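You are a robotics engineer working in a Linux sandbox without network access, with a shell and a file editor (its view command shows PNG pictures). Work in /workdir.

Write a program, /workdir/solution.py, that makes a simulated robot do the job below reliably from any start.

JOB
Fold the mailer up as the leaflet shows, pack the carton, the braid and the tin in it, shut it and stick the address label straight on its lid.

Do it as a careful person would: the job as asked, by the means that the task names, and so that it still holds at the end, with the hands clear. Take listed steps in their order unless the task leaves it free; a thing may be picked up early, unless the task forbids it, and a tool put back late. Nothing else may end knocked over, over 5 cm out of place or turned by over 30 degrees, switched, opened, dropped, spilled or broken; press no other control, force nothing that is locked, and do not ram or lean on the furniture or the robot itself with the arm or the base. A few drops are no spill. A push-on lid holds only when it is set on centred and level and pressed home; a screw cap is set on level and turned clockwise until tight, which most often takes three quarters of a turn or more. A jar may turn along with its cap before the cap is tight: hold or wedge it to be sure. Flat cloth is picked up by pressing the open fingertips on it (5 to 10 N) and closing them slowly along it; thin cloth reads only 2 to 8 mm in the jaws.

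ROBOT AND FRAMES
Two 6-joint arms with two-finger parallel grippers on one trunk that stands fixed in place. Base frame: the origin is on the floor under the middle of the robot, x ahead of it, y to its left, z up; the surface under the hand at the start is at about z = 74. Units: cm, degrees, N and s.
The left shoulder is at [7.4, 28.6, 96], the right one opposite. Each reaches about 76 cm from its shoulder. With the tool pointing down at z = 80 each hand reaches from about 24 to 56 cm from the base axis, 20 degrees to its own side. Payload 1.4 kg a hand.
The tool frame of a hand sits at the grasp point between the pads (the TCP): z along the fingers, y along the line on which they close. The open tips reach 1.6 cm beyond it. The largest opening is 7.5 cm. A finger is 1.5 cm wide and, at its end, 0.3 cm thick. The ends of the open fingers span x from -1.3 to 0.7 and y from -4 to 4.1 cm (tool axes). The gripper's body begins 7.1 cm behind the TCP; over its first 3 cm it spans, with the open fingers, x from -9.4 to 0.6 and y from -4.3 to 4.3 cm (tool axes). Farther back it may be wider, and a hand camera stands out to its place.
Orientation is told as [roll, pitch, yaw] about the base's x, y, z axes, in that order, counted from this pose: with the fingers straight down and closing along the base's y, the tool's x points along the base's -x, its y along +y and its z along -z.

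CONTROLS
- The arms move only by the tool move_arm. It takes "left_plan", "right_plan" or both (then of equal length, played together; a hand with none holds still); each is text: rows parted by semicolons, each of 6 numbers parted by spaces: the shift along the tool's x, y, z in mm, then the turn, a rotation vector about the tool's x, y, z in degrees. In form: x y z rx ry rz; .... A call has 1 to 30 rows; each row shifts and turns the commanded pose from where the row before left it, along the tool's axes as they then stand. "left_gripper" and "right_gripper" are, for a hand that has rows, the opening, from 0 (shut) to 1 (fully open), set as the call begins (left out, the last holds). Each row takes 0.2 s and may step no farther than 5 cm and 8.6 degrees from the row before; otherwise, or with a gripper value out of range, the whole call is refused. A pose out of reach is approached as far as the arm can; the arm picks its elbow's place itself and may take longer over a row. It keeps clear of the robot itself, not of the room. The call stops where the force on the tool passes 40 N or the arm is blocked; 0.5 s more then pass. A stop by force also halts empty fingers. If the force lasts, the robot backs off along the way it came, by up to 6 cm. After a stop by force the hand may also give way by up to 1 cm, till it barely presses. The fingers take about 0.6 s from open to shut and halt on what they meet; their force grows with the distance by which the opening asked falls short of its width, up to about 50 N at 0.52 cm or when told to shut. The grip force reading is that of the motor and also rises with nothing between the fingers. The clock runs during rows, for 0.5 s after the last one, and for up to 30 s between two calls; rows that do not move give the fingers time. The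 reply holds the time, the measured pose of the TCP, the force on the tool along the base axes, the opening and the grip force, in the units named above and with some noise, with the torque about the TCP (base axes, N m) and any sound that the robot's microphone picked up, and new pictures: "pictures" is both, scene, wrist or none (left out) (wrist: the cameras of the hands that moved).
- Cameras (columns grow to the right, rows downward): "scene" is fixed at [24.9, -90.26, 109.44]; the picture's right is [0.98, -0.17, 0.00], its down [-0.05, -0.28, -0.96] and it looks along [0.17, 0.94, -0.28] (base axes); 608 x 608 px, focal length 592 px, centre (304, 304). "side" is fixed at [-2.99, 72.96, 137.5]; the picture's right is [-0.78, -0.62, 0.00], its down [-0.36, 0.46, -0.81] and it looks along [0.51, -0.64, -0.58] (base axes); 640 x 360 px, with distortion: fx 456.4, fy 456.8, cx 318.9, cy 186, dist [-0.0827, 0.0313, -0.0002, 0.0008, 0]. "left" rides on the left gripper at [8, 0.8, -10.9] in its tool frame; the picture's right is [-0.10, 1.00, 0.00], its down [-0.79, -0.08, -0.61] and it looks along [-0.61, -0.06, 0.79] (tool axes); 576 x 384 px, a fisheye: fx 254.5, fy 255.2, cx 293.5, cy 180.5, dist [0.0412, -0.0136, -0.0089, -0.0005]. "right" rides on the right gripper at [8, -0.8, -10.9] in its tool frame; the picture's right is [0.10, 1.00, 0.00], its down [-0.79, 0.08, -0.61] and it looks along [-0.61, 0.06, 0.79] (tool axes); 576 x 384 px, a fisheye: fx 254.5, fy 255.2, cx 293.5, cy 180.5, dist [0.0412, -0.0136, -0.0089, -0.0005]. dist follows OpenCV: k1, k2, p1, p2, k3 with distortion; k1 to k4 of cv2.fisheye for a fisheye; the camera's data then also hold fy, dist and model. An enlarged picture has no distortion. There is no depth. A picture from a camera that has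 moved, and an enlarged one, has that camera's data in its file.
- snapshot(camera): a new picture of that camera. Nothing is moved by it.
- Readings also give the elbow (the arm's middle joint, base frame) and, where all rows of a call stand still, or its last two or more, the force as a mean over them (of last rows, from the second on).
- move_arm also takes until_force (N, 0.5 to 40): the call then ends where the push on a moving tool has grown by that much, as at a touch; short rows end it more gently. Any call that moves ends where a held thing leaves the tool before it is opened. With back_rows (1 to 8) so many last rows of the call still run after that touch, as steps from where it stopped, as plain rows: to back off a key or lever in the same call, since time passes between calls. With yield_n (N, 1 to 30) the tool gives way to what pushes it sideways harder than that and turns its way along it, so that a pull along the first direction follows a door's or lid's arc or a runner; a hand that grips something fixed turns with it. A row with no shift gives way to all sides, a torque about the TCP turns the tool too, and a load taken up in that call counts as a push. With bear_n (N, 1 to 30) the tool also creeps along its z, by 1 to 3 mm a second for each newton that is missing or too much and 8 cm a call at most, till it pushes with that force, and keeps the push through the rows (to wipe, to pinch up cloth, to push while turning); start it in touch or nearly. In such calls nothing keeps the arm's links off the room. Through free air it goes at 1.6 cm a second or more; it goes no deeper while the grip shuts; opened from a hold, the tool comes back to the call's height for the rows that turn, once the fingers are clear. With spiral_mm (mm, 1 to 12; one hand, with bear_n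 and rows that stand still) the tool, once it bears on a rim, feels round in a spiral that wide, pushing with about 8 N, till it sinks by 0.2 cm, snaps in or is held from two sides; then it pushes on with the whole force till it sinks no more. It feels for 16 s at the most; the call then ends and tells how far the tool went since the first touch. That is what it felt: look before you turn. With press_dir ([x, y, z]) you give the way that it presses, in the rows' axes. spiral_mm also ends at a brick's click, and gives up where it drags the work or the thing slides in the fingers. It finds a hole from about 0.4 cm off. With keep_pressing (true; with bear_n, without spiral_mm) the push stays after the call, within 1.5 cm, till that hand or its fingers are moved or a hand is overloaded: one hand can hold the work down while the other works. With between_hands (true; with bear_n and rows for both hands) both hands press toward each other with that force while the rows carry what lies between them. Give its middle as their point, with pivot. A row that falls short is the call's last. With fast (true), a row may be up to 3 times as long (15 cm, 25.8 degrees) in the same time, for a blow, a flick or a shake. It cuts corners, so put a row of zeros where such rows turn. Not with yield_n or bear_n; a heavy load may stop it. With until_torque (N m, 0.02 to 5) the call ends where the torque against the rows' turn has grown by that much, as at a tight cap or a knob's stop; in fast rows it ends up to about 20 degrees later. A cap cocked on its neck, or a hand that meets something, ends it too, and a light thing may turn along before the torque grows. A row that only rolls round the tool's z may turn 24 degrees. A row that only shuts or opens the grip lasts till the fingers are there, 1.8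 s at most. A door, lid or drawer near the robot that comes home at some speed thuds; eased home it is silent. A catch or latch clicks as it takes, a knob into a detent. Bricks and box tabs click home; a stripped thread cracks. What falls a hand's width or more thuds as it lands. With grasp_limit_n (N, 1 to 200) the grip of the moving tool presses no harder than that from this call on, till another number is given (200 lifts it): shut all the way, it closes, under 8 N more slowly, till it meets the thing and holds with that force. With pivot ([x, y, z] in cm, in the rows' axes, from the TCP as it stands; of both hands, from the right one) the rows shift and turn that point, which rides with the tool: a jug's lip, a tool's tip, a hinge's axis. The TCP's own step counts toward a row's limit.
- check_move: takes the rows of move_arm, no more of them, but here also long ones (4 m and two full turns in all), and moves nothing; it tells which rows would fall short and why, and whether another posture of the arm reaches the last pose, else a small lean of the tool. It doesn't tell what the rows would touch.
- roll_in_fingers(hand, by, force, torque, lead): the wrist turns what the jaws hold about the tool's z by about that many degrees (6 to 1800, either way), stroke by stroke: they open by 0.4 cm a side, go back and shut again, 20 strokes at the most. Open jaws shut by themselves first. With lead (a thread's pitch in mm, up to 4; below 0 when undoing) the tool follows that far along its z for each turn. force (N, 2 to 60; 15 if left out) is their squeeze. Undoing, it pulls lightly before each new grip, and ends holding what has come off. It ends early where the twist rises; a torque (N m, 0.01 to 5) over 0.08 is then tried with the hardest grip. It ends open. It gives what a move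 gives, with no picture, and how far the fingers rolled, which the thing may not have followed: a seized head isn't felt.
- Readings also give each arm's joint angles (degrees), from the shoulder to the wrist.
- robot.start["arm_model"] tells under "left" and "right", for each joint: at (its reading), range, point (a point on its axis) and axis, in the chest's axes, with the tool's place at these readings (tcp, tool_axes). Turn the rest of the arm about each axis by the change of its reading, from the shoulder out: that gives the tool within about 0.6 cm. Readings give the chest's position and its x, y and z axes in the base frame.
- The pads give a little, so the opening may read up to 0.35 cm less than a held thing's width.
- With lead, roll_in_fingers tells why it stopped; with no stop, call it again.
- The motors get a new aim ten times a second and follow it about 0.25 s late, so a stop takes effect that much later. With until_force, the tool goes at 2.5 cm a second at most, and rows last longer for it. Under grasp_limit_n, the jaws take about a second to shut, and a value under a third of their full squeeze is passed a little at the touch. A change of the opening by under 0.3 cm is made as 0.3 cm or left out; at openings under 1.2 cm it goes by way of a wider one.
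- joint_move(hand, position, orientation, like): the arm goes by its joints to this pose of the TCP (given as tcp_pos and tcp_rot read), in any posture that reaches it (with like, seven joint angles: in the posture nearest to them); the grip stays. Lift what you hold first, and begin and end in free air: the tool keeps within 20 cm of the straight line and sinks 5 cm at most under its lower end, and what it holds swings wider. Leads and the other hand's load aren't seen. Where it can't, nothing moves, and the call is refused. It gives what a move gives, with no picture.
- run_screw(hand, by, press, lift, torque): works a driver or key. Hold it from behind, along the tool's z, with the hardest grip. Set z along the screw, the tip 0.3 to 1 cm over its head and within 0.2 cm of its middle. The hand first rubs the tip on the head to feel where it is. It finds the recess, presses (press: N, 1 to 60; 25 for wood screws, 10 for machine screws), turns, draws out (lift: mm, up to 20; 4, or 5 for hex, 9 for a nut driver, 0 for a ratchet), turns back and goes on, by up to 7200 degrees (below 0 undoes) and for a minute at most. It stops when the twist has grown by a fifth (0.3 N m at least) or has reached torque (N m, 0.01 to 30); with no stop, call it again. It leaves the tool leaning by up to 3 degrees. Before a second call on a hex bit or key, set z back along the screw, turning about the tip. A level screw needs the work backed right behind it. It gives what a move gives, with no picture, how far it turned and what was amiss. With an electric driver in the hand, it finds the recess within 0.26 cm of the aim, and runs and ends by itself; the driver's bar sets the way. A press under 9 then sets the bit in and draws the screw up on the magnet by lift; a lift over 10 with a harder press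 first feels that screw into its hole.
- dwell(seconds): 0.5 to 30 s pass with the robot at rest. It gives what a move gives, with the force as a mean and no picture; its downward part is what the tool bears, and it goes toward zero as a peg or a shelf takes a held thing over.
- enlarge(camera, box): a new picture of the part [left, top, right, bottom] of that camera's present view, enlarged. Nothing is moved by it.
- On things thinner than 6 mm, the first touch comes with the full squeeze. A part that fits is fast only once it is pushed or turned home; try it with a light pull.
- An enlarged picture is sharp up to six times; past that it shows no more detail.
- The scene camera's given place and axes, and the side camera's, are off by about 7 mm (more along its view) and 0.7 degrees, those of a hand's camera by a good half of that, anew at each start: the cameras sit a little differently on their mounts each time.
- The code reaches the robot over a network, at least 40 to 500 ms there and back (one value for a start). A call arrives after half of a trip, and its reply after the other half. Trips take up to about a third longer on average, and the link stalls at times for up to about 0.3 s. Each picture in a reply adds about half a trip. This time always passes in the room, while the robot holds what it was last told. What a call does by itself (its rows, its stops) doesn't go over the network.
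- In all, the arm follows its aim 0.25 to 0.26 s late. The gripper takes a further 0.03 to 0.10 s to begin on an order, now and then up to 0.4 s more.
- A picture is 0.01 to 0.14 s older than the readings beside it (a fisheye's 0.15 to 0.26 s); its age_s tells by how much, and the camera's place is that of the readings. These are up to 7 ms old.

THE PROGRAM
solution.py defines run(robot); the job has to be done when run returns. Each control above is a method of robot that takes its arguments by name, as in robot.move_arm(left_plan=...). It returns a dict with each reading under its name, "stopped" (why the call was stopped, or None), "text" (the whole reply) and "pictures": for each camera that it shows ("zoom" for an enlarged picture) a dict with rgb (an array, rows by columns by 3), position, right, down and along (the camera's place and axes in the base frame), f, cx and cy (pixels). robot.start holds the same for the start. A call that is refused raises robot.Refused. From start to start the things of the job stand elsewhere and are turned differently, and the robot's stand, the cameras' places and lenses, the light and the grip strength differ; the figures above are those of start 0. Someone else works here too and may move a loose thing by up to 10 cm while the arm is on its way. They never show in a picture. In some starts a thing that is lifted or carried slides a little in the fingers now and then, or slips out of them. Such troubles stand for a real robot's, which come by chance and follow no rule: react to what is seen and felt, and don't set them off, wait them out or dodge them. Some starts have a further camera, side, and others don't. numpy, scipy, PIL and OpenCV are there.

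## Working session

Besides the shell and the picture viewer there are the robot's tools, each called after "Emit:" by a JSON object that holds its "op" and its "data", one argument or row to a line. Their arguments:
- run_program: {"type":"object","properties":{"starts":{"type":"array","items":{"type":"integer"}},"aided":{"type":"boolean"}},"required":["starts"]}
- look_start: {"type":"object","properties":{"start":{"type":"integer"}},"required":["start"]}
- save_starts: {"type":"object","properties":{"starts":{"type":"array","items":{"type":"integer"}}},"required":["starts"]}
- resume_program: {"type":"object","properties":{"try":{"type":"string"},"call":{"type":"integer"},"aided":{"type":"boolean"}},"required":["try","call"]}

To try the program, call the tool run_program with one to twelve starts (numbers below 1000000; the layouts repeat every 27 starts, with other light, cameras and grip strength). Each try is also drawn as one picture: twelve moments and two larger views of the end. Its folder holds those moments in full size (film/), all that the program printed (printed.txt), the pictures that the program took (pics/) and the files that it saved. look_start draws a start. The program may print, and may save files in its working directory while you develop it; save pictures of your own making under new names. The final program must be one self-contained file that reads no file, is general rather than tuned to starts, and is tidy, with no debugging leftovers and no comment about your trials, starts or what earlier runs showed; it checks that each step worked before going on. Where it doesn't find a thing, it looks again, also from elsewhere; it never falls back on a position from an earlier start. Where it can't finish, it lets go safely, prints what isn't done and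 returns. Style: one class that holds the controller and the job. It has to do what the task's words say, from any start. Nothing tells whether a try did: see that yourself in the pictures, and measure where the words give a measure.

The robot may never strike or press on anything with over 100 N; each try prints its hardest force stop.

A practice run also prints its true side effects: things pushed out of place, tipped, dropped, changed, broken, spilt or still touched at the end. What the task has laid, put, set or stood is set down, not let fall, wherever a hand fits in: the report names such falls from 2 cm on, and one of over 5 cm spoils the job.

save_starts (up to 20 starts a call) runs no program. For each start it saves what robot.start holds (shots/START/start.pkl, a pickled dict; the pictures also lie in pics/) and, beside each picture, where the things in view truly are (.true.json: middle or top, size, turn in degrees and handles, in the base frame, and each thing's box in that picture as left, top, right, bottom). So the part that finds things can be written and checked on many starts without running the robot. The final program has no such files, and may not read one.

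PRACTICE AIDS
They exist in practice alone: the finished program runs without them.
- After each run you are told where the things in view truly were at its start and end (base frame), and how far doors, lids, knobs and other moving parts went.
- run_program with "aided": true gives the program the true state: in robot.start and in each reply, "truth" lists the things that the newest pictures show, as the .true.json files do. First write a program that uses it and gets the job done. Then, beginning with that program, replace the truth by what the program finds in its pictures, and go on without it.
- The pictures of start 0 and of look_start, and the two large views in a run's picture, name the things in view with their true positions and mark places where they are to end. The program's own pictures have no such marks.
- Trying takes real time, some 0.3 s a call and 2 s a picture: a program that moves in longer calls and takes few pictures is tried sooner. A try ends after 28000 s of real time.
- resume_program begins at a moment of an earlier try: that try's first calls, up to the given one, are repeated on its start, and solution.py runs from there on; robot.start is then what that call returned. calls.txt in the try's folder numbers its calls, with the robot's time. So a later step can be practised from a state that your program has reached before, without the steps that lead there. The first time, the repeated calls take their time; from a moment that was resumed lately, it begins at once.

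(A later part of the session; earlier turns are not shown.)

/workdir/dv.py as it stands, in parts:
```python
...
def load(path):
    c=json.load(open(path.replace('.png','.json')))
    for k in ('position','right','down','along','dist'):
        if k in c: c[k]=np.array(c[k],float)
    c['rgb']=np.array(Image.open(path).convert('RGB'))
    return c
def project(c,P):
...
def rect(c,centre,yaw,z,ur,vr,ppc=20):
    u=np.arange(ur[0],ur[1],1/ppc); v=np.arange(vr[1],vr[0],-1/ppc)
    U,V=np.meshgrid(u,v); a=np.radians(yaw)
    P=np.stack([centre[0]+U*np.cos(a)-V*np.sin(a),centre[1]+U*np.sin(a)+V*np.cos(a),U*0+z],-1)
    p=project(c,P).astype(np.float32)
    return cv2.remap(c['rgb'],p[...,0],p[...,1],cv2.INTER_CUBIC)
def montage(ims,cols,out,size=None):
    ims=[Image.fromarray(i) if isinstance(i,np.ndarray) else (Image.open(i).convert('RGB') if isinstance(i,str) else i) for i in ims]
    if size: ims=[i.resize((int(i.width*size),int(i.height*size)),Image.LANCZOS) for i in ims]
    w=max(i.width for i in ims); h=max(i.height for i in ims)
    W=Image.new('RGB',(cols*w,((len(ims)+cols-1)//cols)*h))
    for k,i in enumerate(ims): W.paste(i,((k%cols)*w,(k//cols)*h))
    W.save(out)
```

Emit:
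{"op": "run_program", "data": {
  "starts": [5]
}}

```text
start 5: the program ran to its end; ended at 35 s after 33 calls; force stops 0; side effects: none; picture: runs/005_start5/film.png
truly, at the start (base frame, cm): mailer middle [40.5, 5.3, 74.1], turned -93.0 degrees; carton middle [47.9, -28.7, 75.2], turned 177.0 degrees; mailer inside top [40.9, 5.3, 74.3], turned -93.0 degrees; braid middle [47.0, -36.9, 75.2], turned 170.0 degrees; tin middle [46.2, -45.1, 75.2], turned -178.0 degrees; address label middle [42.0, 38.3, 81.5], turned -115.0 degrees; mailer front wall middle [31.7, 5.7, 74.1], turned to -0.0 degrees (shut 90.0, open 0.0); mailer left front ear middle [32.4, 17.0, 74.1], turned to -0.0 degrees (shut 90.0, open 0.0); mailer left outer wall middle [41.1, 18.3, 74.1], turned to -0.0 degrees (shut 90.0, open 0.0); mailer right front ear middle [31.3, -5.5, 74.1], turned to -0.0 degrees (shut 90.0, open 0.0); mailer left wall top middle [41.3, 22.3, 74.1], turned to 0.0 degrees (shut 90.0, open 0.0); mailer back wall middle [49.3, 4.9, 74.1], turned to -0.0 degrees (shut 90.0, open 0.0); mailer right outer wall middle [39.9, -7.7, 74.1], turned to -0.0 degrees (shut 90.0, open 0.0); mailer left back ear middle [49.6, 16.2, 74.1], turned to 0.0 degrees (shut 90.0, open 0.0); mailer left inner wall middle [41.5, 26.2, 74.1], turned to 0.0 degrees (shut 90.0, open 0.0); mailer right wall top middle [39.7, -11.6, 74.1], turned to 0.0 degrees (shut 90.0, open 0.0)
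truly, at the end (base frame, cm): mailer middle [40.5, 5.3, 74.1], turned -93.0 degrees; carton middle [47.9, -28.7, 75.2], turned 177.0 degrees; mailer inside top [40.9, 5.3, 74.3], turned -93.0 degrees; braid middle [47.0, -36.9, 75.2], turned 170.0 degrees; tin middle [46.2, -45.1, 75.2], turned -178.0 degrees; address label middle [42.0, 38.3, 81.5], turned -115.0 degrees; order tray middle [47.0, -36.9, 74.6], turned 174.0 degrees; label feeder middle [45.7, 36.6, 77.7], turned -115.0 degrees; mailer left inner wall middle [41.5, 26.2, 74.1], turned to 0.0 degrees (shut 90.0, open 0.0); mailer left wall top middle [41.3, 22.3, 74.1], turned to 0.0 degrees (shut 90.0, open 0.0); mailer left front ear middle [32.4, 17.0, 74.1], turned to -0.0 degrees (shut 90.0, open 0.0); mailer left outer wall middle [41.1, 18.3, 74.1], turned to -0.0 degrees (shut 90.0, open 0.0); mailer right inner wall middle [39.5, -15.5, 74.1], turned to 0.0 degrees (shut 90.0, open 0.0); mailer left back ear middle [49.6, 16.2, 74.1], turned to 0.0 degrees (shut 90.0, open 0.0); mailer right wall top middle [39.7, -11.6, 74.1], turned to 0.0 degrees (shut 90.0, open 0.0); mailer front wall middle [31.7, 5.7, 74.1], turned to -0.0 degrees (shut 90.0, open 0.0)
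truly, parts that move: mailer front wall turns from 90 (shut) to 0 (open) degrees: -0 at the start, -0 to -0 on the way, -0 at the end; mailer left front ear turns from 90 (shut) to 0 (open) degrees: -0 at the start, -0 to -0 on the way, -0 at the end; mailer left outer wall turns from 90 (shut) to 0 (open) degrees: -0 at the start, -0 to -0 on the way, -0 at the end; mailer right front ear turns from 90 (shut) to 0 (open) degrees: -0 at the start, -0 to -0 on the way, -0 at the end; mailer left wall top turns from 90 (shut) to 0 (open) degrees: 0 at the start, 0 to 0 on the way, 0 at the end; mailer back wall turns from 90 (shut) to 0 (open) degrees: -0 at the start, -0 to -0 on the way, -0 at the end; mailer right outer wall turns from 90 (shut) to 0 (open) degrees: -0 at the start, -0 to -0 on the way, -0 at the end; mailer left back ear turns from 90 (shut) to 0 (open) degrees: 0 at the start, 0 to 0 on the way, 0 at the end
```

```bash
cd /workdir; cat runs/005_start5/log.txt; python3 -c "
from dv import *
import glob
f=sorted(glob.glob('runs/005_start5/pics/*.png')); print(f)
montage(f[-2:],2,'v/m.png')"
```

```text
left t 0.8 cmd [32.44  8.52 95.67] err [0.   0.   0.01] rot [0. 0. 0.] F [0.6, -0.4, -0.4] None
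left t 1.8 cmd [32.44  8.52 95.67] err [0.   0.   0.01] rot [0. 0. 0.] F [0.0, -1.0, 0.8] None
left t 2.7 cmd [32.44  8.52 95.67] err [0.   0.   0.01] rot [0. 0. 0.] F [0.4, -1.5, -0.3] None
t: 2.7
left_tcp_pos: [32.44, 8.52, 95.68]
left_tcp_rot: [0.0, -0.4, -0.3]
left_force: [0.4, -1.5, -0.3]
left_mean force: [0.03, -0.18, -0.09]
left_torque: [0.0, -0.01, -0.02]
left_finger_gap: 7.5
left_grasp_force: 0.0
left_joint angles: [35.0, 22.8, 0.0, 82.4, 74.5, 90.2, 34.7]
left_elbow: [16.0, 22.99, 120.29]
right_tcp_pos: [22.92, -49.97, 95.56]
right_tcp_rot: [-0.5, 0.1, -0.2]
right_force: [0.7, -1.6, -0.4]
right_mean force: [0.19, -0.17, -0.31]
right_torque: [0.0, -0.01, 0.02]
right_finger_gap: 7.5
right_grasp_force: 0.0
right_joint angles: [-42.9, 4.4, 0.0, 105.5, 69.8, 90.5, -42.6]
right_elbow: [9.01, -32.7, 122.29]
left joints allow a turn about the tool's z of: [160.0, -80.0]
chest position: [0.0, -0.01, 96.0]
chest axes: [[1.0, 0.0, 0.0], [0.0, 1.0, 0.0], [0.0, 0.0, 1.0]]
left t 3.8 cmd [37.44  8.52 95.67] err [0.02 0.   0.07] rot [-0.1 -0.3  0.3] F [-5.5, 3.1, -3.1] None
left t 4.9 cmd [32.44  8.52 95.67] err [ 0.01  0.07 -0.05] rot [ 0.1  0.2 -0.2] F [5.6, -3.3, 0.6] None
left t 6.0 cmd [32.44 13.52 95.67] err [-0.05  0.02  0.03] rot [0.2 0.2 0.3] F [3.4, -2.0, 1.6] None
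left t 7.2 cmd [32.44  8.52 95.67] err [0.06 0.08 0.04] rot [-0.2 -0.2 -0.2] F [-3.3, 2.5, -1.7] None
left t 8.3 cmd [32.44  8.52 90.67] err [-0.03  0.06  0.08] rot [-0.1 -0.1 -0.1] F [-1.8, 0.7, 1.1] None
left t 9.4 cmd [32.44  8.52 95.67] err [-0.07  0.05 -0.29] rot [ 0.   0.1 -0.2] F [-2.0, 1.3, -2.8] None
left t 10.5 cmd [ 32.44   8.52 100.67] err [ 0.06  0.02 -0.09] rot [-0.1 -0.2 -0.2] F [-5.1, 3.5, -2.1] None
left t 11.6 cmd [32.44  8.52 95.67] err [-0.03  0.09 -0.02] rot [ 0.1  0.2 -0.1] F [5.5, -4.0, 1.1] None
left t 12.5 cmd [32.44  8.52 95.87] err [ 0.01  0.04 -0.14] rot [ 0.   0.1 -0.1] F [-1.3, 0.8, -1.1] None
left t 13.5 cmd [32.44  8.52 96.07] err [ 0.02  0.   -0.08] rot [-0.1  0.  -0.1] F [2.4, -1.9, -0.8] None
left t 14.4 cmd [32.44  8.52 96.27] err [ 0.04 -0.01 -0.06] rot [-0.1 -0.1 -0.1] F [-0.1, 0.5, -1.6] None
left t 15.3 cmd [32.44  8.52 96.47] err [ 0.01  0.   -0.1 ] rot [ 0.   0.  -0.2] F [-0.6, -0.2, -1.7] None
left t 16.3 cmd [32.44  8.52 96.67] err [ 0.07  0.03 -0.08] rot [-0.1 -0.1 -0.1] F [-2.0, 1.1, -2.3] None
left t 17.2 cmd [32.64  8.52 96.67] err [ 0.01 -0.02  0.04] rot [-0.2 -0.3 -0. ] F [-3.8, 3.2, -1.7] None
left t 18.1 cmd [32.84  8.52 96.67] err [ 0.05 -0.08  0.02] rot [-0.2 -0.2  0.1] F [-4.3, 2.6, -2.2] None
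left t 19.0 cmd [33.04  8.52 96.67] err [-0.07 -0.02 -0.08] rot [-0.1 -0.1  0.2] F [-4.2, 1.9, -2.0] None
left t 20.0 cmd [33.24  8.52 96.67] err [ 0.05 -0.08  0.06] rot [-0.2 -0.3  0.3] F [-4.5, 2.6, -1.2] None
left t 20.9 cmd [33.44  8.52 96.67] err [-0.02 -0.01  0.08] rot [-0.1 -0.2  0.3] F [-4.1, 2.3, -2.2] None
left t 21.8 cmd [33.44  8.72 96.67] err [ 0.01 -0.07  0.03] rot [-0.1 -0.1  0.3] F [-2.5, 0.9, -0.6] None
left t 22.7 cmd [33.44  8.92 96.67] err [ 0.05 -0.05 -0.04] rot [0.  0.  0.3] F [3.7, -3.3, 1.1] None
left t 23.6 cmd [33.44  9.12 96.67] err [ 0.    0.   -0.03] rot [0.1 0.1 0.3] F [4.9, -2.9, 1.2] None
left t 24.6 cmd [33.44  9.32 96.67] err [-0.07 -0.01 -0.02] rot [0.2 0.2 0.3] F [3.8, -3.2, 2.1] None
left t 25.5 cmd [33.44  9.52 96.67] err [-0.04  0.04 -0.07] rot [0.2 0.3 0.3] F [3.7, -4.2, 1.7] None
t: 29.2
left_tcp_pos: [33.39, 9.58, 96.6]
left_tcp_rot: [0.2, -0.1, 0.0]
left_force: [2.5, -3.0, 1.3]
left_mean force: [3.28, -2.54, 1.01]
left_torque: [0.02, 0.04, 0.04]
left_finger_gap: 7.5
left_grasp_force: 0.1
left_joint angles: [32.8, 23.6, 0.0, 79.2, 77.3, 90.2, 32.8]
left_elbow: [16.6, 23.22, 120.21]
right_tcp_pos: [22.92, -49.97, 95.57]
right_tcp_rot: [-0.5, 0.1, -0.2]
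right_force: [0.6, -0.2, -0.9]
right_mean force: [0.13, -0.37, -0.11]
right_torque: [0.0, -0.05, 0.0]
right_finger_gap: 7.5
right_grasp_force: 0.0
right_joint angles: [-42.9, 4.4, 0.0, 105.5, 69.8, 90.5, -42.7]
right_elbow: [9.01, -32.7, 122.29]
chest position: [0.0, -0.01, 96.0]
chest axes: [[1.0, 0.0, 0.0], [0.0, 1.0, 0.0], [0.0, 0.0, 1.0]]
left t 30.3 cmd [ 35.  10. 100.] err [ 0.06  0.06 -0.05] rot [ 0.1 -0.3  0.2] F [-6.0, 2.2, -3.3] None
t: 30.3
left_tcp_pos: [35.06, 10.06, 99.95]
left_tcp_rot: [0.1, -0.3, 0.2]
left_force: [-6.0, 2.2, -3.3]
left_torque: [0.01, -0.09, 0.04]
left_finger_gap: 7.5
left_grasp_force: 0.1
left_joint angles: [30.9, 27.2, 0.0, 66.3, 86.3, 90.2, 31.1]
left_elbow: [18.1, 22.78, 119.5]
right_tcp_pos: [22.92, -49.97, 95.57]
right_tcp_rot: [-0.5, 0.1, -0.2]
right_force: [-0.6, -0.7, 0.3]
right_torque: [0.0, -0.01, 0.0]
right_finger_gap: 7.5
right_grasp_force: 0.0
right_joint angles: [-42.9, 4.4, 0.0, 105.5, 69.8, 90.5, -42.7]
right_elbow: [9.01, -32.7, 122.29]
left joints allow a turn about the tool's z of: [150.0, -90.0]
chest position: [0.0, -0.01, 96.0]
chest axes: [[1.0, 0.0, 0.0], [0.0, 1.0, 0.0], [0.0, 0.0, 1.0]]
left hand would fall short: row 1, 2 (row 1: joint 4 at its end (1 is at the shoulder); short by 18.6 cm and 0.0 degrees; no clear posture reaches the last pose from here; it does with the tool turned by [0.0, -15.0, 0.0] degrees about the base axes)
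left t 33.2 cmd [ 30.  35. 100.] err [-0.25  0.05 -0.01] rot [0.4 0.4 0.2] F [1.8, 0.5, 1.0] None
right t 34.7 cmd [ 30. -45.  90.] err [-0.15 -0.02  0.08] rot [0.  0.1 0.3] F [-4.1, 1.2, -1.5] None
['runs/005_start5/pics/000_left.png', 'runs/005_start5/pics/000_right.png', 'runs/005_start5/pics/000_scene.png', 'runs/005_start5/pics/000_side.png', 'runs/005_start5/pics/033_left.png', 'runs/005_start5/pics/038_scene.png', 'runs/005_start5/pics/039_side.png']
```

View /workdir/v/m.png

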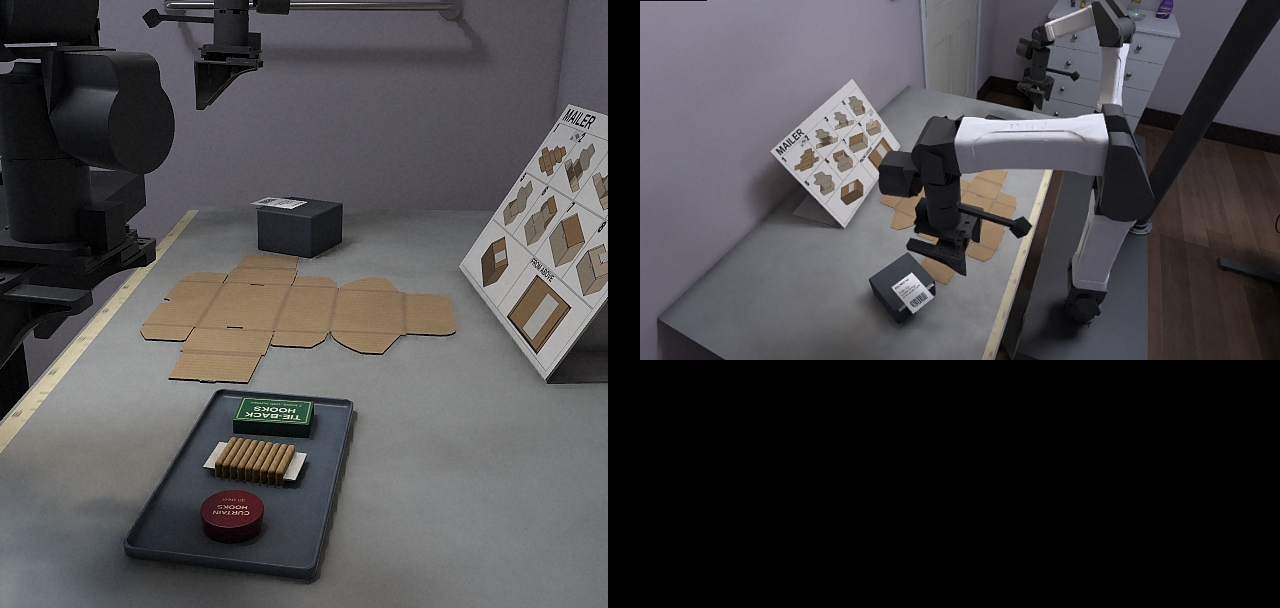

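```bash
cd /workdir
cat > core0.py <<'E'
import json, pickle, numpy as np, cv2
from scipy.spatial.transform import Rotation as Rot
R0=np.diag([-1.,1,-1])
def rpy(r,p,y): return Rot.from_euler('xyz',[r,p,y],degrees=True).as_matrix()@R0
def rv2m(v): return cv2.Rodrigues(np.asarray(v,float))[0]
def m2rv(R): return Rot.from_matrix(R).as_rotvec()
JO=[0,1,3,4,5,6]
class Arm:
    def __init__(s,m,chest):
        s.at=np.array(m['at'])[JO]; s.lim=np.array(m['range'])[JO]
        s.pt=np.array(m['point'])[JO]+chest; s.ax=np.array(m['axis'])[JO]; s.ax/=np.linalg.norm(s.ax,axis=1)[:,None]
        s.p=np.array(m['tcp'])+chest; s.R=Rot.from_matrix(np.array(m['tool_axes']).T).as_matrix()
    def fk(s,q,full=False):
        R=np.eye(3); t=np.zeros(3); A=[];P=[]
        for i in range(6):
            A.append(R@s.ax[i]); P.append(R@s.pt[i]+t)
            Q=rv2m(s.ax[i]*np.radians(q[i]-s.at[i])); t=t+R@(s.pt[i]-Q@s.pt[i]); R=R@Q
        return (R@s.p+t,R@s.R)+((np.array(A),np.array(P)) if full else ())
    def ik(s,p,R,q0=None,it=40,margin=0):
        q=np.array(s.at if q0 is None else q0,float)
        for k in range(it):
            pp,RR,A,P=s.fk(q,True)
            e=np.r_[p-pp,20*m2rv(R@RR.T)]
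            if np.linalg.norm(e)<0.005: break
            J=np.r_[np.cross(A,pp-P).T,20*A.T]
            d=np.degrees(np.linalg.solve(J.T@J+0.5*np.eye(6),J.T@e)); d*=min(1,20/np.abs(d).max())
            q=np.clip(q+d,s.lim[:,0]+margin,s.lim[:,1]-margin)
        return q,np.linalg.norm(e)
class C:
    def __init__(s,robot):
        s.robot=robot; s.r=robot.start
        s.cmd={h:s.meas(h) for h in ('left','right')}
        s.f=open('log.txt','w'); s.n=0; s.recs=[]
        s.arm={h:Arm(robot.start['arm_model'][h],np.array(robot.start['chest position'])) for h in ('left','right')}
    def meas(s,h): return np.array(s.r[h+'_tcp_pos']),rpy(*s.r[h+'_tcp_rot'])
    def q(s,h): return np.array(s.r[h+'_joint angles'])[JO]
    def log(s,*a): print(*a,file=s.f,flush=True)
    def go(s,h,p,R,step=3.0,hold=0,**kw):
        p0,Ra=s.cmd[h]; p=np.array(p,float)
        rv=Rot.from_matrix(Ra.T@R).as_rotvec()
        n=int(max(1,np.ceil(np.linalg.norm(p-p0)/step),np.ceil(np.degrees(np.linalg.norm(rv))/8)))
        rows=[]; Rk=Ra
        for k in range(n):
            d=Rk.T@(p-p0)/n*10
            rows.append(' '.join('%.3f'%x for x in [*d,*np.degrees(rv/n)])); Rk=Rk@Rot.from_rotvec(rv/n).as_matrix()
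        rows+=['0 0 0 0 0 0']*hold
        s.r=s.robot.move_arm(**{h+'_plan':';'.join(rows)},**kw)
        s.cmd[h]=(p,R)
        pm,Rm=s.meas(h)
        s.log(h,'t',s.r['t'],'cmd',np.round(p,2),'err',np.round(pm-p,2),'rot',np.round(np.degrees(Rot.from_matrix(Rm@R.T).as_rotvec()),1),'F',s.r[h+'_force'],s.r['stopped'])
E
cat core0.py - > solution.py <<'E'
def run(robot):
    c=C(robot); rng=np.random.default_rng(1)
    T={t['name']:t for t in robot.start['truth']}; m=np.array(T['mailer']['centre'])
    recs=[]
    park={'left':[25,45,98],'right':[25,-45,98]}
    for h in park: c.go(h,park[h],rpy(0,0,0))
    for cam in ('scene','side'):
        r=robot.snapshot(camera=cam); recs.append((cam,None,r))
    for h in park:
        sg=1 if h=='left' else -1
        n=0
        while n<24:
            p=np.array([rng.uniform(22,42),m[1]+sg*rng.uniform(-5,22),rng.uniform(86,100)])
            yaw=-sg*rng.uniform(-30,110)
            R=rv2m([0,0,np.radians(yaw)])@rpy(rng.uniform(-25,25),rng.uniform(-45,20),0)
            if c.arm[h].ik(p,R,c.q(h),margin=5)[1]>0.05: continue
            cp=p+R@np.array([8,0,-10.9]); al=R@np.array([-.61,0,.79]); d=m+[5,0,0]-cp
            if d@al/np.linalg.norm(d)<0.75: continue
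            n+=1
            prev=c.q(h)
            c.go(h,p,R,hold=1)
            r=robot.snapshot(camera=h); r['prevq']=prev; recs.append((h,c.r,r))
        c.go(h,park[h],rpy(0,0,0))
    pickle.dump((robot.start,recs),open('recs.pkl','wb'))
E
```

```text
(no output)
```

Emit:
{"op": "run_program", "data": {
  "starts": [7],
  "aided": true
}}

```text
start 7: the program ran to its end; ended at 134 s after 102 calls; force stops 0; side effects: none; picture: runs/006_start7/film.png
truly, at the start (base frame, cm): mailer middle [33.7, 1.6, 74.1], turned -82.0 degrees; carton middle [42.6, -32.0, 75.2], turned 92.0 degrees; mailer inside top [34.1, 1.6, 74.3], turned -82.0 degrees; braid middle [34.4, -31.8, 75.2], turned 85.0 degrees; tin middle [26.1, -31.6, 75.2], turned 97.0 degrees; address label middle [36.9, 37.2, 81.5], turned -68.0 degrees; mailer front wall middle [25.0, 0.4, 74.1], turned to -0.0 degrees (shut 90.0, open 0.0); mailer left front ear middle [23.7, 11.6, 74.1], turned to -0.0 degrees (shut 90.0, open 0.0); mailer left outer wall middle [32.0, 14.5, 74.1], turned to -0.0 degrees (shut 90.0, open 0.0); mailer left wall top middle [31.5, 18.4, 74.1], turned to 0.0 degrees (shut 90.0, open 0.0); mailer right front ear middle [26.6, -10.7, 74.1], turned to -0.0 degrees (shut 90.0, open 0.0); mailer right wall top middle [36.0, -15.3, 74.1], turned to 0.0 degrees (shut 90.0, open 0.0); mailer right inner wall middle [36.5, -19.1, 74.1], turned to 0.0 degrees (shut 90.0, open 0.0); mailer back wall middle [42.5, 2.7, 74.1], turned to -0.0 degrees (shut 90.0, open 0.0); mailer right outer wall middle [35.4, -11.3, 74.1], turned to -0.0 degrees (shut 90.0, open 0.0); mailer left back ear middle [40.8, 13.9, 74.1], turned to 0.0 degrees (shut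 90.0, open 0.0)
truly, at the end (base frame, cm): mailer middle [33.7, 1.6, 74.1], turned -82.0 degrees; carton middle [42.6, -32.0, 75.2], turned 92.0 degrees; mailer inside top [34.1, 1.6, 74.3], turned -82.0 degrees; braid middle [34.4, -31.8, 75.2], turned 85.0 degrees; tin middle [26.1, -31.6, 75.2], turned 97.0 degrees; address label middle [36.9, 37.2, 81.5], turned -68.0 degrees; label feeder middle [40.7, 38.7, 77.7], turned -68.0 degrees; order tray middle [34.4, -31.8, 74.6], turned 89.0 degrees; mailer left inner wall middle [31.0, 22.3, 74.1], turned to 0.0 degrees (shut 90.0, open 0.0); mailer left wall top middle [31.5, 18.4, 74.1], turned to 0.0 degrees (shut 90.0, open 0.0); mailer right inner wall middle [36.5, -19.1, 74.1], turned to 0.0 degrees (shut 90.0, open 0.0); mailer left outer wall middle [32.0, 14.5, 74.1], turned to -0.0 degrees (shut 90.0, open 0.0); mailer right wall top middle [36.0, -15.3, 74.1], turned to 0.0 degrees (shut 90.0, open 0.0); mailer left front ear middle [23.7, 11.6, 74.1], turned to -0.0 degrees (shut 90.0, open 0.0); mailer right front ear middle [26.6, -10.7, 74.1], turned to -0.0 degrees (shut 90.0, open 0.0); mailer left back ear middle [40.8, 13.9, 74.1], turned to 0.0 degrees (shut 90.0, open 0.0)
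truly, parts that move: mailer front wall turns from 90 (shut) to 0 (open) degrees: -0 at the start, -0 to -0 on the way, -0 at the end; mailer left front ear turns from 90 (shut) to 0 (open) degrees: -0 at the start, -0 to -0 on the way, -0 at the end; mailer left outer wall turns from 90 (shut) to 0 (open) degrees: -0 at the start, -0 to -0 on the way, -0 at the end; mailer left wall top turns from 90 (shut) to 0 (open) degrees: 0 at the start, 0 to 0 on the way, 0 at the end; mailer right front ear turns from 90 (shut) to 0 (open) degrees: -0 at the start, -0 to -0 on the way, -0 at the end; mailer right wall top turns from 90 (shut) to 0 (open) degrees: 0 at the start, 0 to 0 on the way, 0 at the end; mailer right inner wall turns from 90 (shut) to 0 (open) degrees: 0 at the start, 0 to 0 on the way, 0 at the end; mailer back wall turns from 90 (shut) to 0 (open) degrees: -0 at the start, -0 to -0 on the way, -0 at the end
```

```bash
cd /workdir; ls runs/006_start7; cat > blank0.py <<'E'
import numpy as np
# half outline (u>=0) from the front notch round to the tuck's middle
HALF=[(0,-11.35),(0.55,-11.5),(0.95,-11.85),(1.1,-12.4),(8.98,-12.4),(8.98,-12.2),(11.0,-12.15),(13.65,-10.7),(13.65,-5.7),(13.4,-5.45),(9.3,-5.45),(9.3,-5.3),
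(16.64,-5.3),(16.64,-4.9),(17.3,-4.9),(24.3,-4.65),(24.3,-0.9),(24.6,-0.8),(24.6,0.8),(24.3,0.9),(24.3,4.65),(17.3,4.9),(16.64,4.9),(16.64,5.3),(9.3,5.3),(9.3,5.45),
(13.4,5.45),(13.65,5.7),(13.65,10.7),(11.0,12.15),(8.98,12.2),(8.98,12.41),(8.2,12.41),(8.2,12.6),(9.6,12.85),(11,13.5),(12.7,14.9),(14.45,16.8),(14.45,19.5),(8.2,21.5),(8.2,22.33),(7.7,22.33),(7.7,27),(7.45,28),(6.7,28.75),(5.7,29),(0,29)]
OUT=np.array(HALF+[(-u,v) for u,v in HALF[-2:0:-1]])
E
python3 -c "
from dv import *
from blank0 import *
st,recs=pickle.load(open('runs/006_start7/recs.pkl','rb'))
a=np.radians(-82); P=np.c_[33.7+OUT[:,0]*np.cos(a)-OUT[:,1]*np.sin(a),1.6+OUT[:,0]*np.sin(a)+OUT[:,1]*np.cos(a),OUT[:,0]*0+74.3]
ims=[]
print(recs[3][2].keys())
for h,m,r in recs[2::5][:9]:
    c=r['pictures'][h]; im=c['rgb'].copy()
    cv2.polylines(im,[np.round(project(c,P)*16).astype(np.int32)],True,(0,255,0),1,cv2.LINE_AA,4); ims.append(im)
montage(ims,3,'v/m.png')
"
```

```text
calls.txt
film
film.png
log.txt
pics
printed.txt
recs.pkl
solution.py
dict_keys(['stopped', 'text', 'taken', 'truth', 'pictures', 'prevq'])
```

View /workdir/v/m.png

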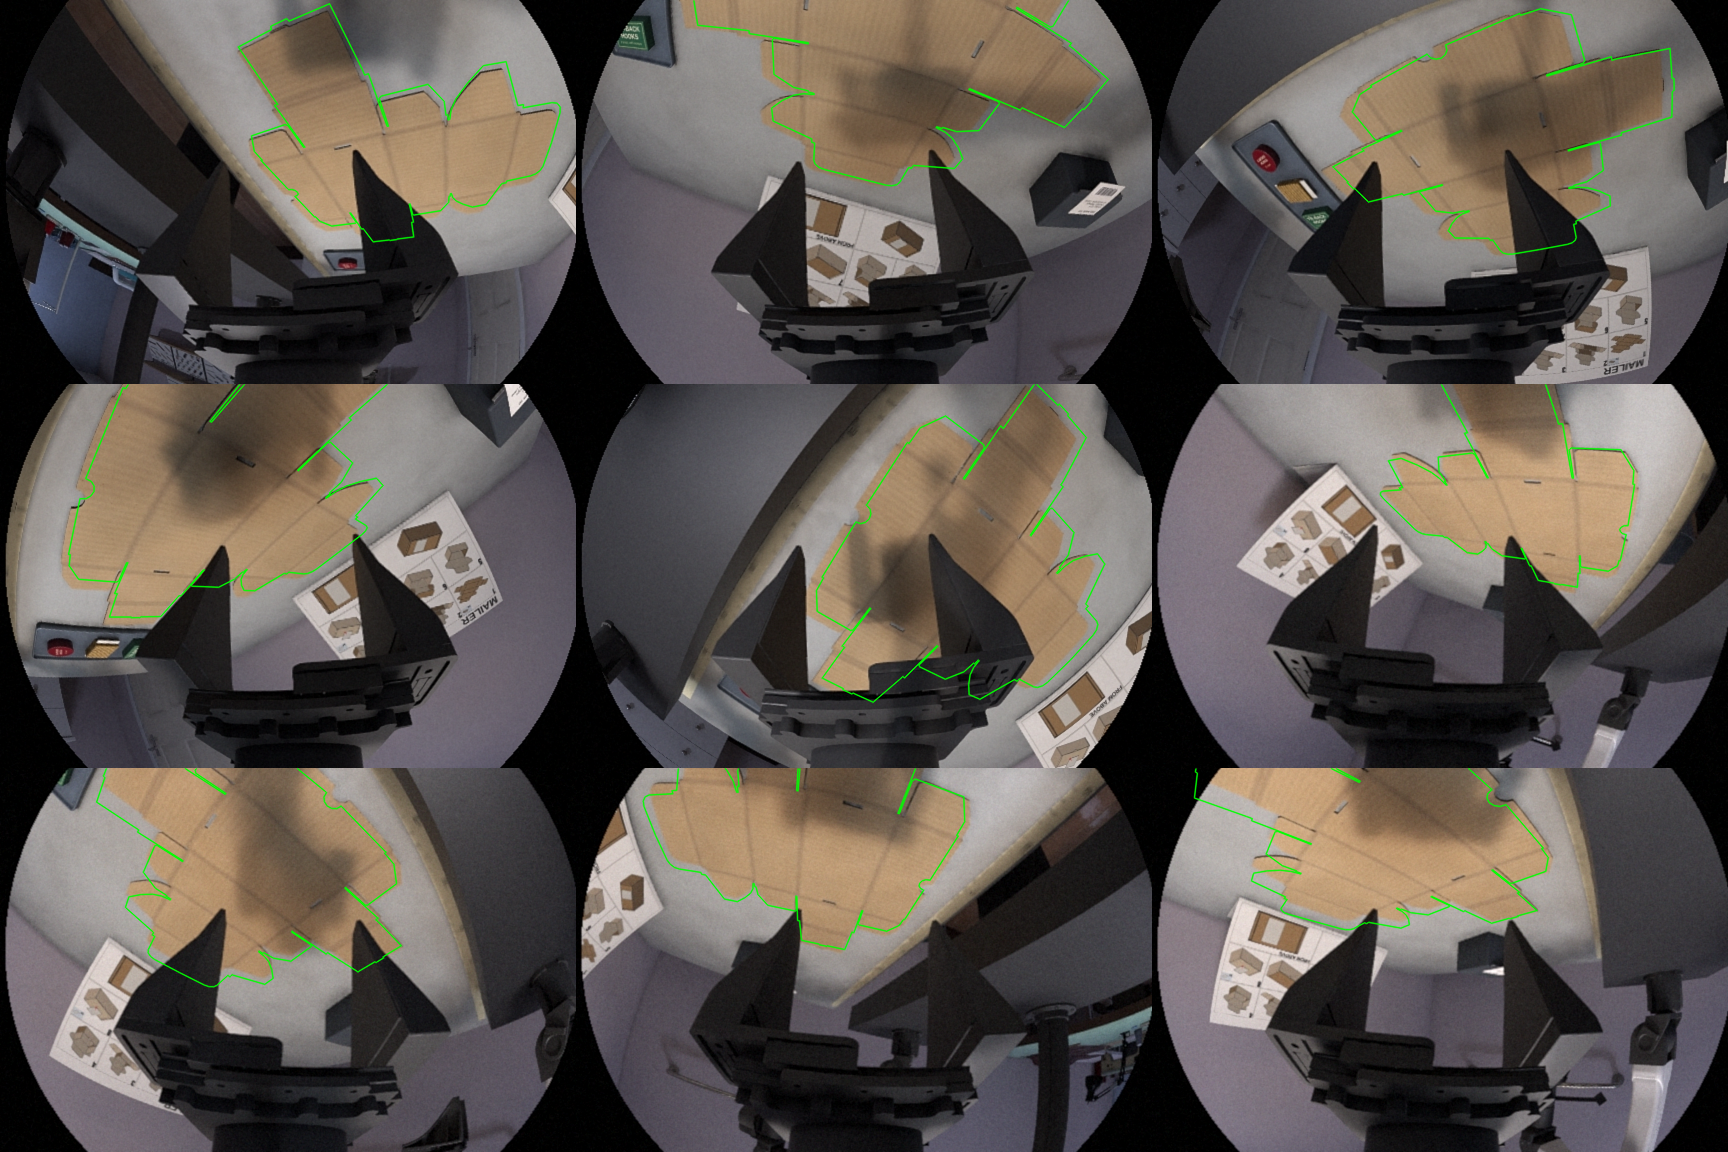

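```bash
cd /workdir; cat > fit0.py <<'E'
from dv import *
from blank0 import *
from scipy.spatial.transform import Rotation as Rot
from scipy import ndimage as ndi
def cardness(rgb):
    f=rgb.astype(np.float32); return (f[...,0]-f[...,2])/(f.sum(-1)+60)
def samples(out,step=0.5):
    P=[];N=[];I=[]
    for i in range(len(out)):
        a,b=out[i],out[(i+1)%len(out)]; L=np.linalg.norm(b-a)
        if L<0.9: continue
        mid=(a+b)/2
        if abs(abs(mid[1])-5.38)<0.2 and abs(mid[0])<14 and abs(a[1]-b[1])<.3 and abs(mid[0])<12.5: continue
        n=max(1,int(L/step)); t=(b-a)/L
        for k in range(n):
            p=a+(b-a)*(k+.5)/n
            if abs(abs(p[1])-5.38)<0.2 and abs(p[0])<14: continue
            P.append(p); N.append([t[1],-t[0]]); I.append((i,(k+.5)/n))
    return np.array(P),np.array(N),np.array(I)
def moved(c,x):
    d=dict(c); R=Rot.from_rotvec(x[3:6]).as_matrix()
    d['position']=c['position']+x[:3]
    for k in ('right','down','along'): d[k]=R@c[k]
    return d
def measure(c,card,lum,P,N,L,thr):
    p=project(c,P); n=project(c,P+0.05*N)-p
    T=np.c_[-N[:,1],N[:,0],N[:,2]]; t=project(c,P+0.05*T)-p; t/=np.linalg.norm(t,axis=1)[:,None]
    nn=np.c_[t[:,1],-t[:,0]]; nn*=np.sign((nn*n).sum(1))[:,None]
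    s=np.arange(-L-4,L+4.01,0.5)
    X=(p[:,None,:]+s[None,:,None]*nn[:,None,:]).astype(np.float32)
    v=cv2.remap(card,X[...,0],X[...,1],cv2.INTER_LINEAR,borderValue=np.nan); l=cv2.remap(lum,X[...,0],X[...,1],cv2.INTER_LINEAR)
    v=np.nan_to_num(v,nan=-1); bad=v<-.9
    k=np.r_[np.ones(5),0,-np.ones(5)]/5
    g=ndi.correlate1d(v,k,axis=1); g[ndi.maximum_filter1d(bad,13,axis=1)]=0
    g[:,:8]=0; g[:,-8:]=0
    j=np.argmax(g*(1-0.3*(s/(L+1))**2),1); r=np.arange(len(p)); j=np.clip(j,1,len(s)-9)
    a,b,cc=g[r,j-1],g[r,j],g[r,j+1]; off=np.clip(0.5*(a-cc)/(a-2*b+cc-1e-9),-1,1)
    ok=(b>thr)&(l[r,j+8]>0.55*l[r,j-8])
    return p+(s[j]+0.5*off)[:,None]*nn,nn,ok
def fit(c,P,N,prior=(1,0.06)):
    card=cv2.GaussianBlur(cardness(c['rgb']),(0,0),0.7); lum=c['rgb'].astype(np.float32).mean(-1)
    x=np.zeros(6); W=np.r_[[1/prior[0]]*3,[1/prior[1]]*3]
    for L in (30,30,20,12,8,4,3,3):
        q,nn,ok=measure(moved(c,x),card,lum,P,N,L,0.06)
        if ok.sum()<10: return x,q,nn,ok,99
        for it in range(4):
            f=lambda x:((project(moved(c,x),P[ok])-q[ok])*nn[ok]).sum(1)
            r=f(x); J=np.array([(f(x+1e-5*e)-r)/1e-5 for e in np.eye(6)]).T
            sg=max(0.5,L/6); w=1/(1+(r/sg)**2)/sg**2
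            x=x-np.linalg.solve((J.T*w)@J+np.diag(W**2),(J.T*w)@r+W**2*x)
    return x,q,nn,ok,np.median(np.abs(f(x)))
def world(P2,centre,yaw,z):
    a=np.radians(yaw); return np.c_[centre[0]+P2[:,0]*np.cos(a)-P2[:,1]*np.sin(a),centre[1]+P2[:,0]*np.sin(a)+P2[:,1]*np.cos(a),P2[:,0]*0+z]
if __name__=='__main__':
    st,recs=pickle.load(open('runs/006_start7/recs.pkl','rb'))
    P2,N2,I=samples(OUT); P=world(P2,(33.7,1.6),-82,74.3); N=world(N2,(0,0),-82,0)
    ims=[]; acc=None; res=[]
    for h,m,r in recs:
        c=r['pictures'][h]
        x,q,nn,ok,e=fit(c,P,N); res.append((x,ok.sum(),e))
        print(h,np.round(x[:3],2),np.round(np.degrees(x[3:]),1),ok.sum(),round(e,2))
        im=rect(moved(c,x),(33.7,1.6),-82,74.3,(-27,27),(-15,31),25).astype(np.float32)
        ims.append(im.astype(np.uint8)[::2,::2] if 0 else im.astype(np.uint8))
    med=np.zeros_like(ims[0])
    for y in range(0,med.shape[0],50):
        S=np.array([i[y:y+50] for i in ims]).astype(np.float32); w=(S.mean(-1)>70)[...,None]
        med[y:y+50]=(S*w).sum(0)/(w.sum(0)+1e-3)
    cv2.polylines(med,[np.round(np.c_[(OUT[:,0]+27)*25,(31-OUT[:,1])*25]*16).astype(np.int32)],True,(0,255,0),1,cv2.LINE_AA,4)
    Image.fromarray(med).save('v/m.png')
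E
python3 fit0.py
```

```text
scene [ 0.57 -0.15  0.67] [-0.5 -0.2 -0.6] 274 0.13
side [-0.24 -0.73  0.61] [0.4 0.1 0.9] 242 0.14
left [ 0.2  -0.04  0.17] [ 1.5 -0.1  0.8] 269 0.2
left [-0.24 -0.01  0.04] [1.8 0.4 1.4] 252 0.18
left [-0.05 -0.14 -0.26] [ 1.8 -0.4  0.9] 253 0.19
left [ 0.35  0.49 -0.02] [ 1.5 -0.6  1.2] 173 0.14
left [-0.14  0.24 -0.56] [1.5 0.  1. ] 203 0.14
left [-0.12 -0.1  -0.64] [1.8 0.2 1.1] 229 0.19
left [0.02 0.16 0.  ] [ 1.6 -0.4  1.3] 233 0.19
left [-0.18 -0.15 -0.34] [2.  0.5 0.9] 218 0.2
left [-0.01  0.41 -0.26] [ 1.6 -0.2  0.9] 221 0.29
left [-0.33 -0.08  0.02] [1.6 0.5 1.4] 243 0.2
left [ 0.    0.12 -0.4 ] [ 2.1 -0.5  1.1] 270 0.16
left [-0.12  0.14 -0.15] [1.5 0.6 1.4] 215 0.27
left [-0.1  -0.08 -0.09] [1.3 0.5 1.2] 258 0.2
left [ 0.41 -0.07  0.09] [ 1.5 -1.   0.6] 220 0.16
left [-0.39 -0.18 -0.01] [1.4 0.1 1.1] 288 0.15
left [ 0.04  0.24 -0.19] [ 1.4 -0.6  1.3] 208 0.16
left [-0.23 -0.01  0.09] [2.  0.  1.3] 221 0.15
left [ 0.05  0.05 -0.35] [ 1.6 -1.   0.9] 259 0.12
left [-0.03  0.02  0.21] [ 1.5 -0.3  1.1] 268 0.21
left [ 0.04  0.16 -0.08] [1.8 0.2 1.5] 221 0.19
left [ 0.17  0.04 -0.14] [ 1.8 -1.3  0.7] 231 0.16
left [-0.23  0.15 -0.24] [0.7 0.9 1.6] 203 0.19
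left [-0.01  0.16 -0.21] [ 1.8 -0.1  1.4] 221 0.18
left [-0.28 -0.13 -0.23] [1.4 0.8 1.6] 228 0.2
right [0.16 1.   0.25] [-0.8 -2.5  2.3] 168 0.19
right [0.09 0.87 0.58] [-2.2 -2.   1. ] 249 0.16
right [ 0.29  0.65 -0.15] [-1.3 -2.2  2.1] 251 0.12
right [0.13 1.   0.29] [-0.8 -2.2  2.3] 195 0.16
right [ 0.27  0.03 -0.06] [-1.3 -2.4  0.9] 191 0.11
right [-0.19  1.03  0.11] [-1.1 -2.   2.1] 187 0.15
right [ 0.26  0.52 -0.24] [-1.1 -2.3  2. ] 220 0.16
right [0.13 0.9  0.64] [-1.7 -2.6  1.9] 253 0.19
right [0.28 0.53 0.23] [-1.3 -2.6  0.8] 227 0.14
right [ 0.2   0.78 -0.03] [-1.  -2.1  2.1] 231 0.15
right [0.3  0.46 0.18] [-1.3 -2.3  0.9] 231 0.13
right [-0.11  0.97  0.67] [-1.6 -2.7  1.8] 208 0.19
right [ 0.08  0.8  -0.56] [-1.2 -2.6  2.8] 189 0.23
right [0.11 0.91 0.14] [-1.5 -2.   1.8] 204 0.14
right [ 0.29  0.17 -0.46] [-1.  -1.9  2.1] 251 0.15
right [0.24 0.72 0.36] [-2.2 -2.6  1.4] 242 0.2
right [0.34 0.39 0.07] [-1.1 -2.6  1.1] 237 0.12
right [0.37 1.   0.37] [-0.9 -2.6  2.7] 186 0.15
right [0.29 0.81 0.53] [-1.9 -2.   1.5] 253 0.21
right [ 0.26  0.41 -0.  ] [-2.1 -1.6  1.6] 186 0.15
right [0.27 1.02 0.22] [-1.1 -2.4  2.6] 206 0.17
right [0.16 0.45 0.25] [-1.  -2.7  1. ] 202 0.14
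right [ 0.08  0.53 -0.37] [-1.4 -2.5  2. ] 260 0.2
right [ 0.33  0.51 -0.23] [-1.2 -2.4  1.8] 265 0.14
```

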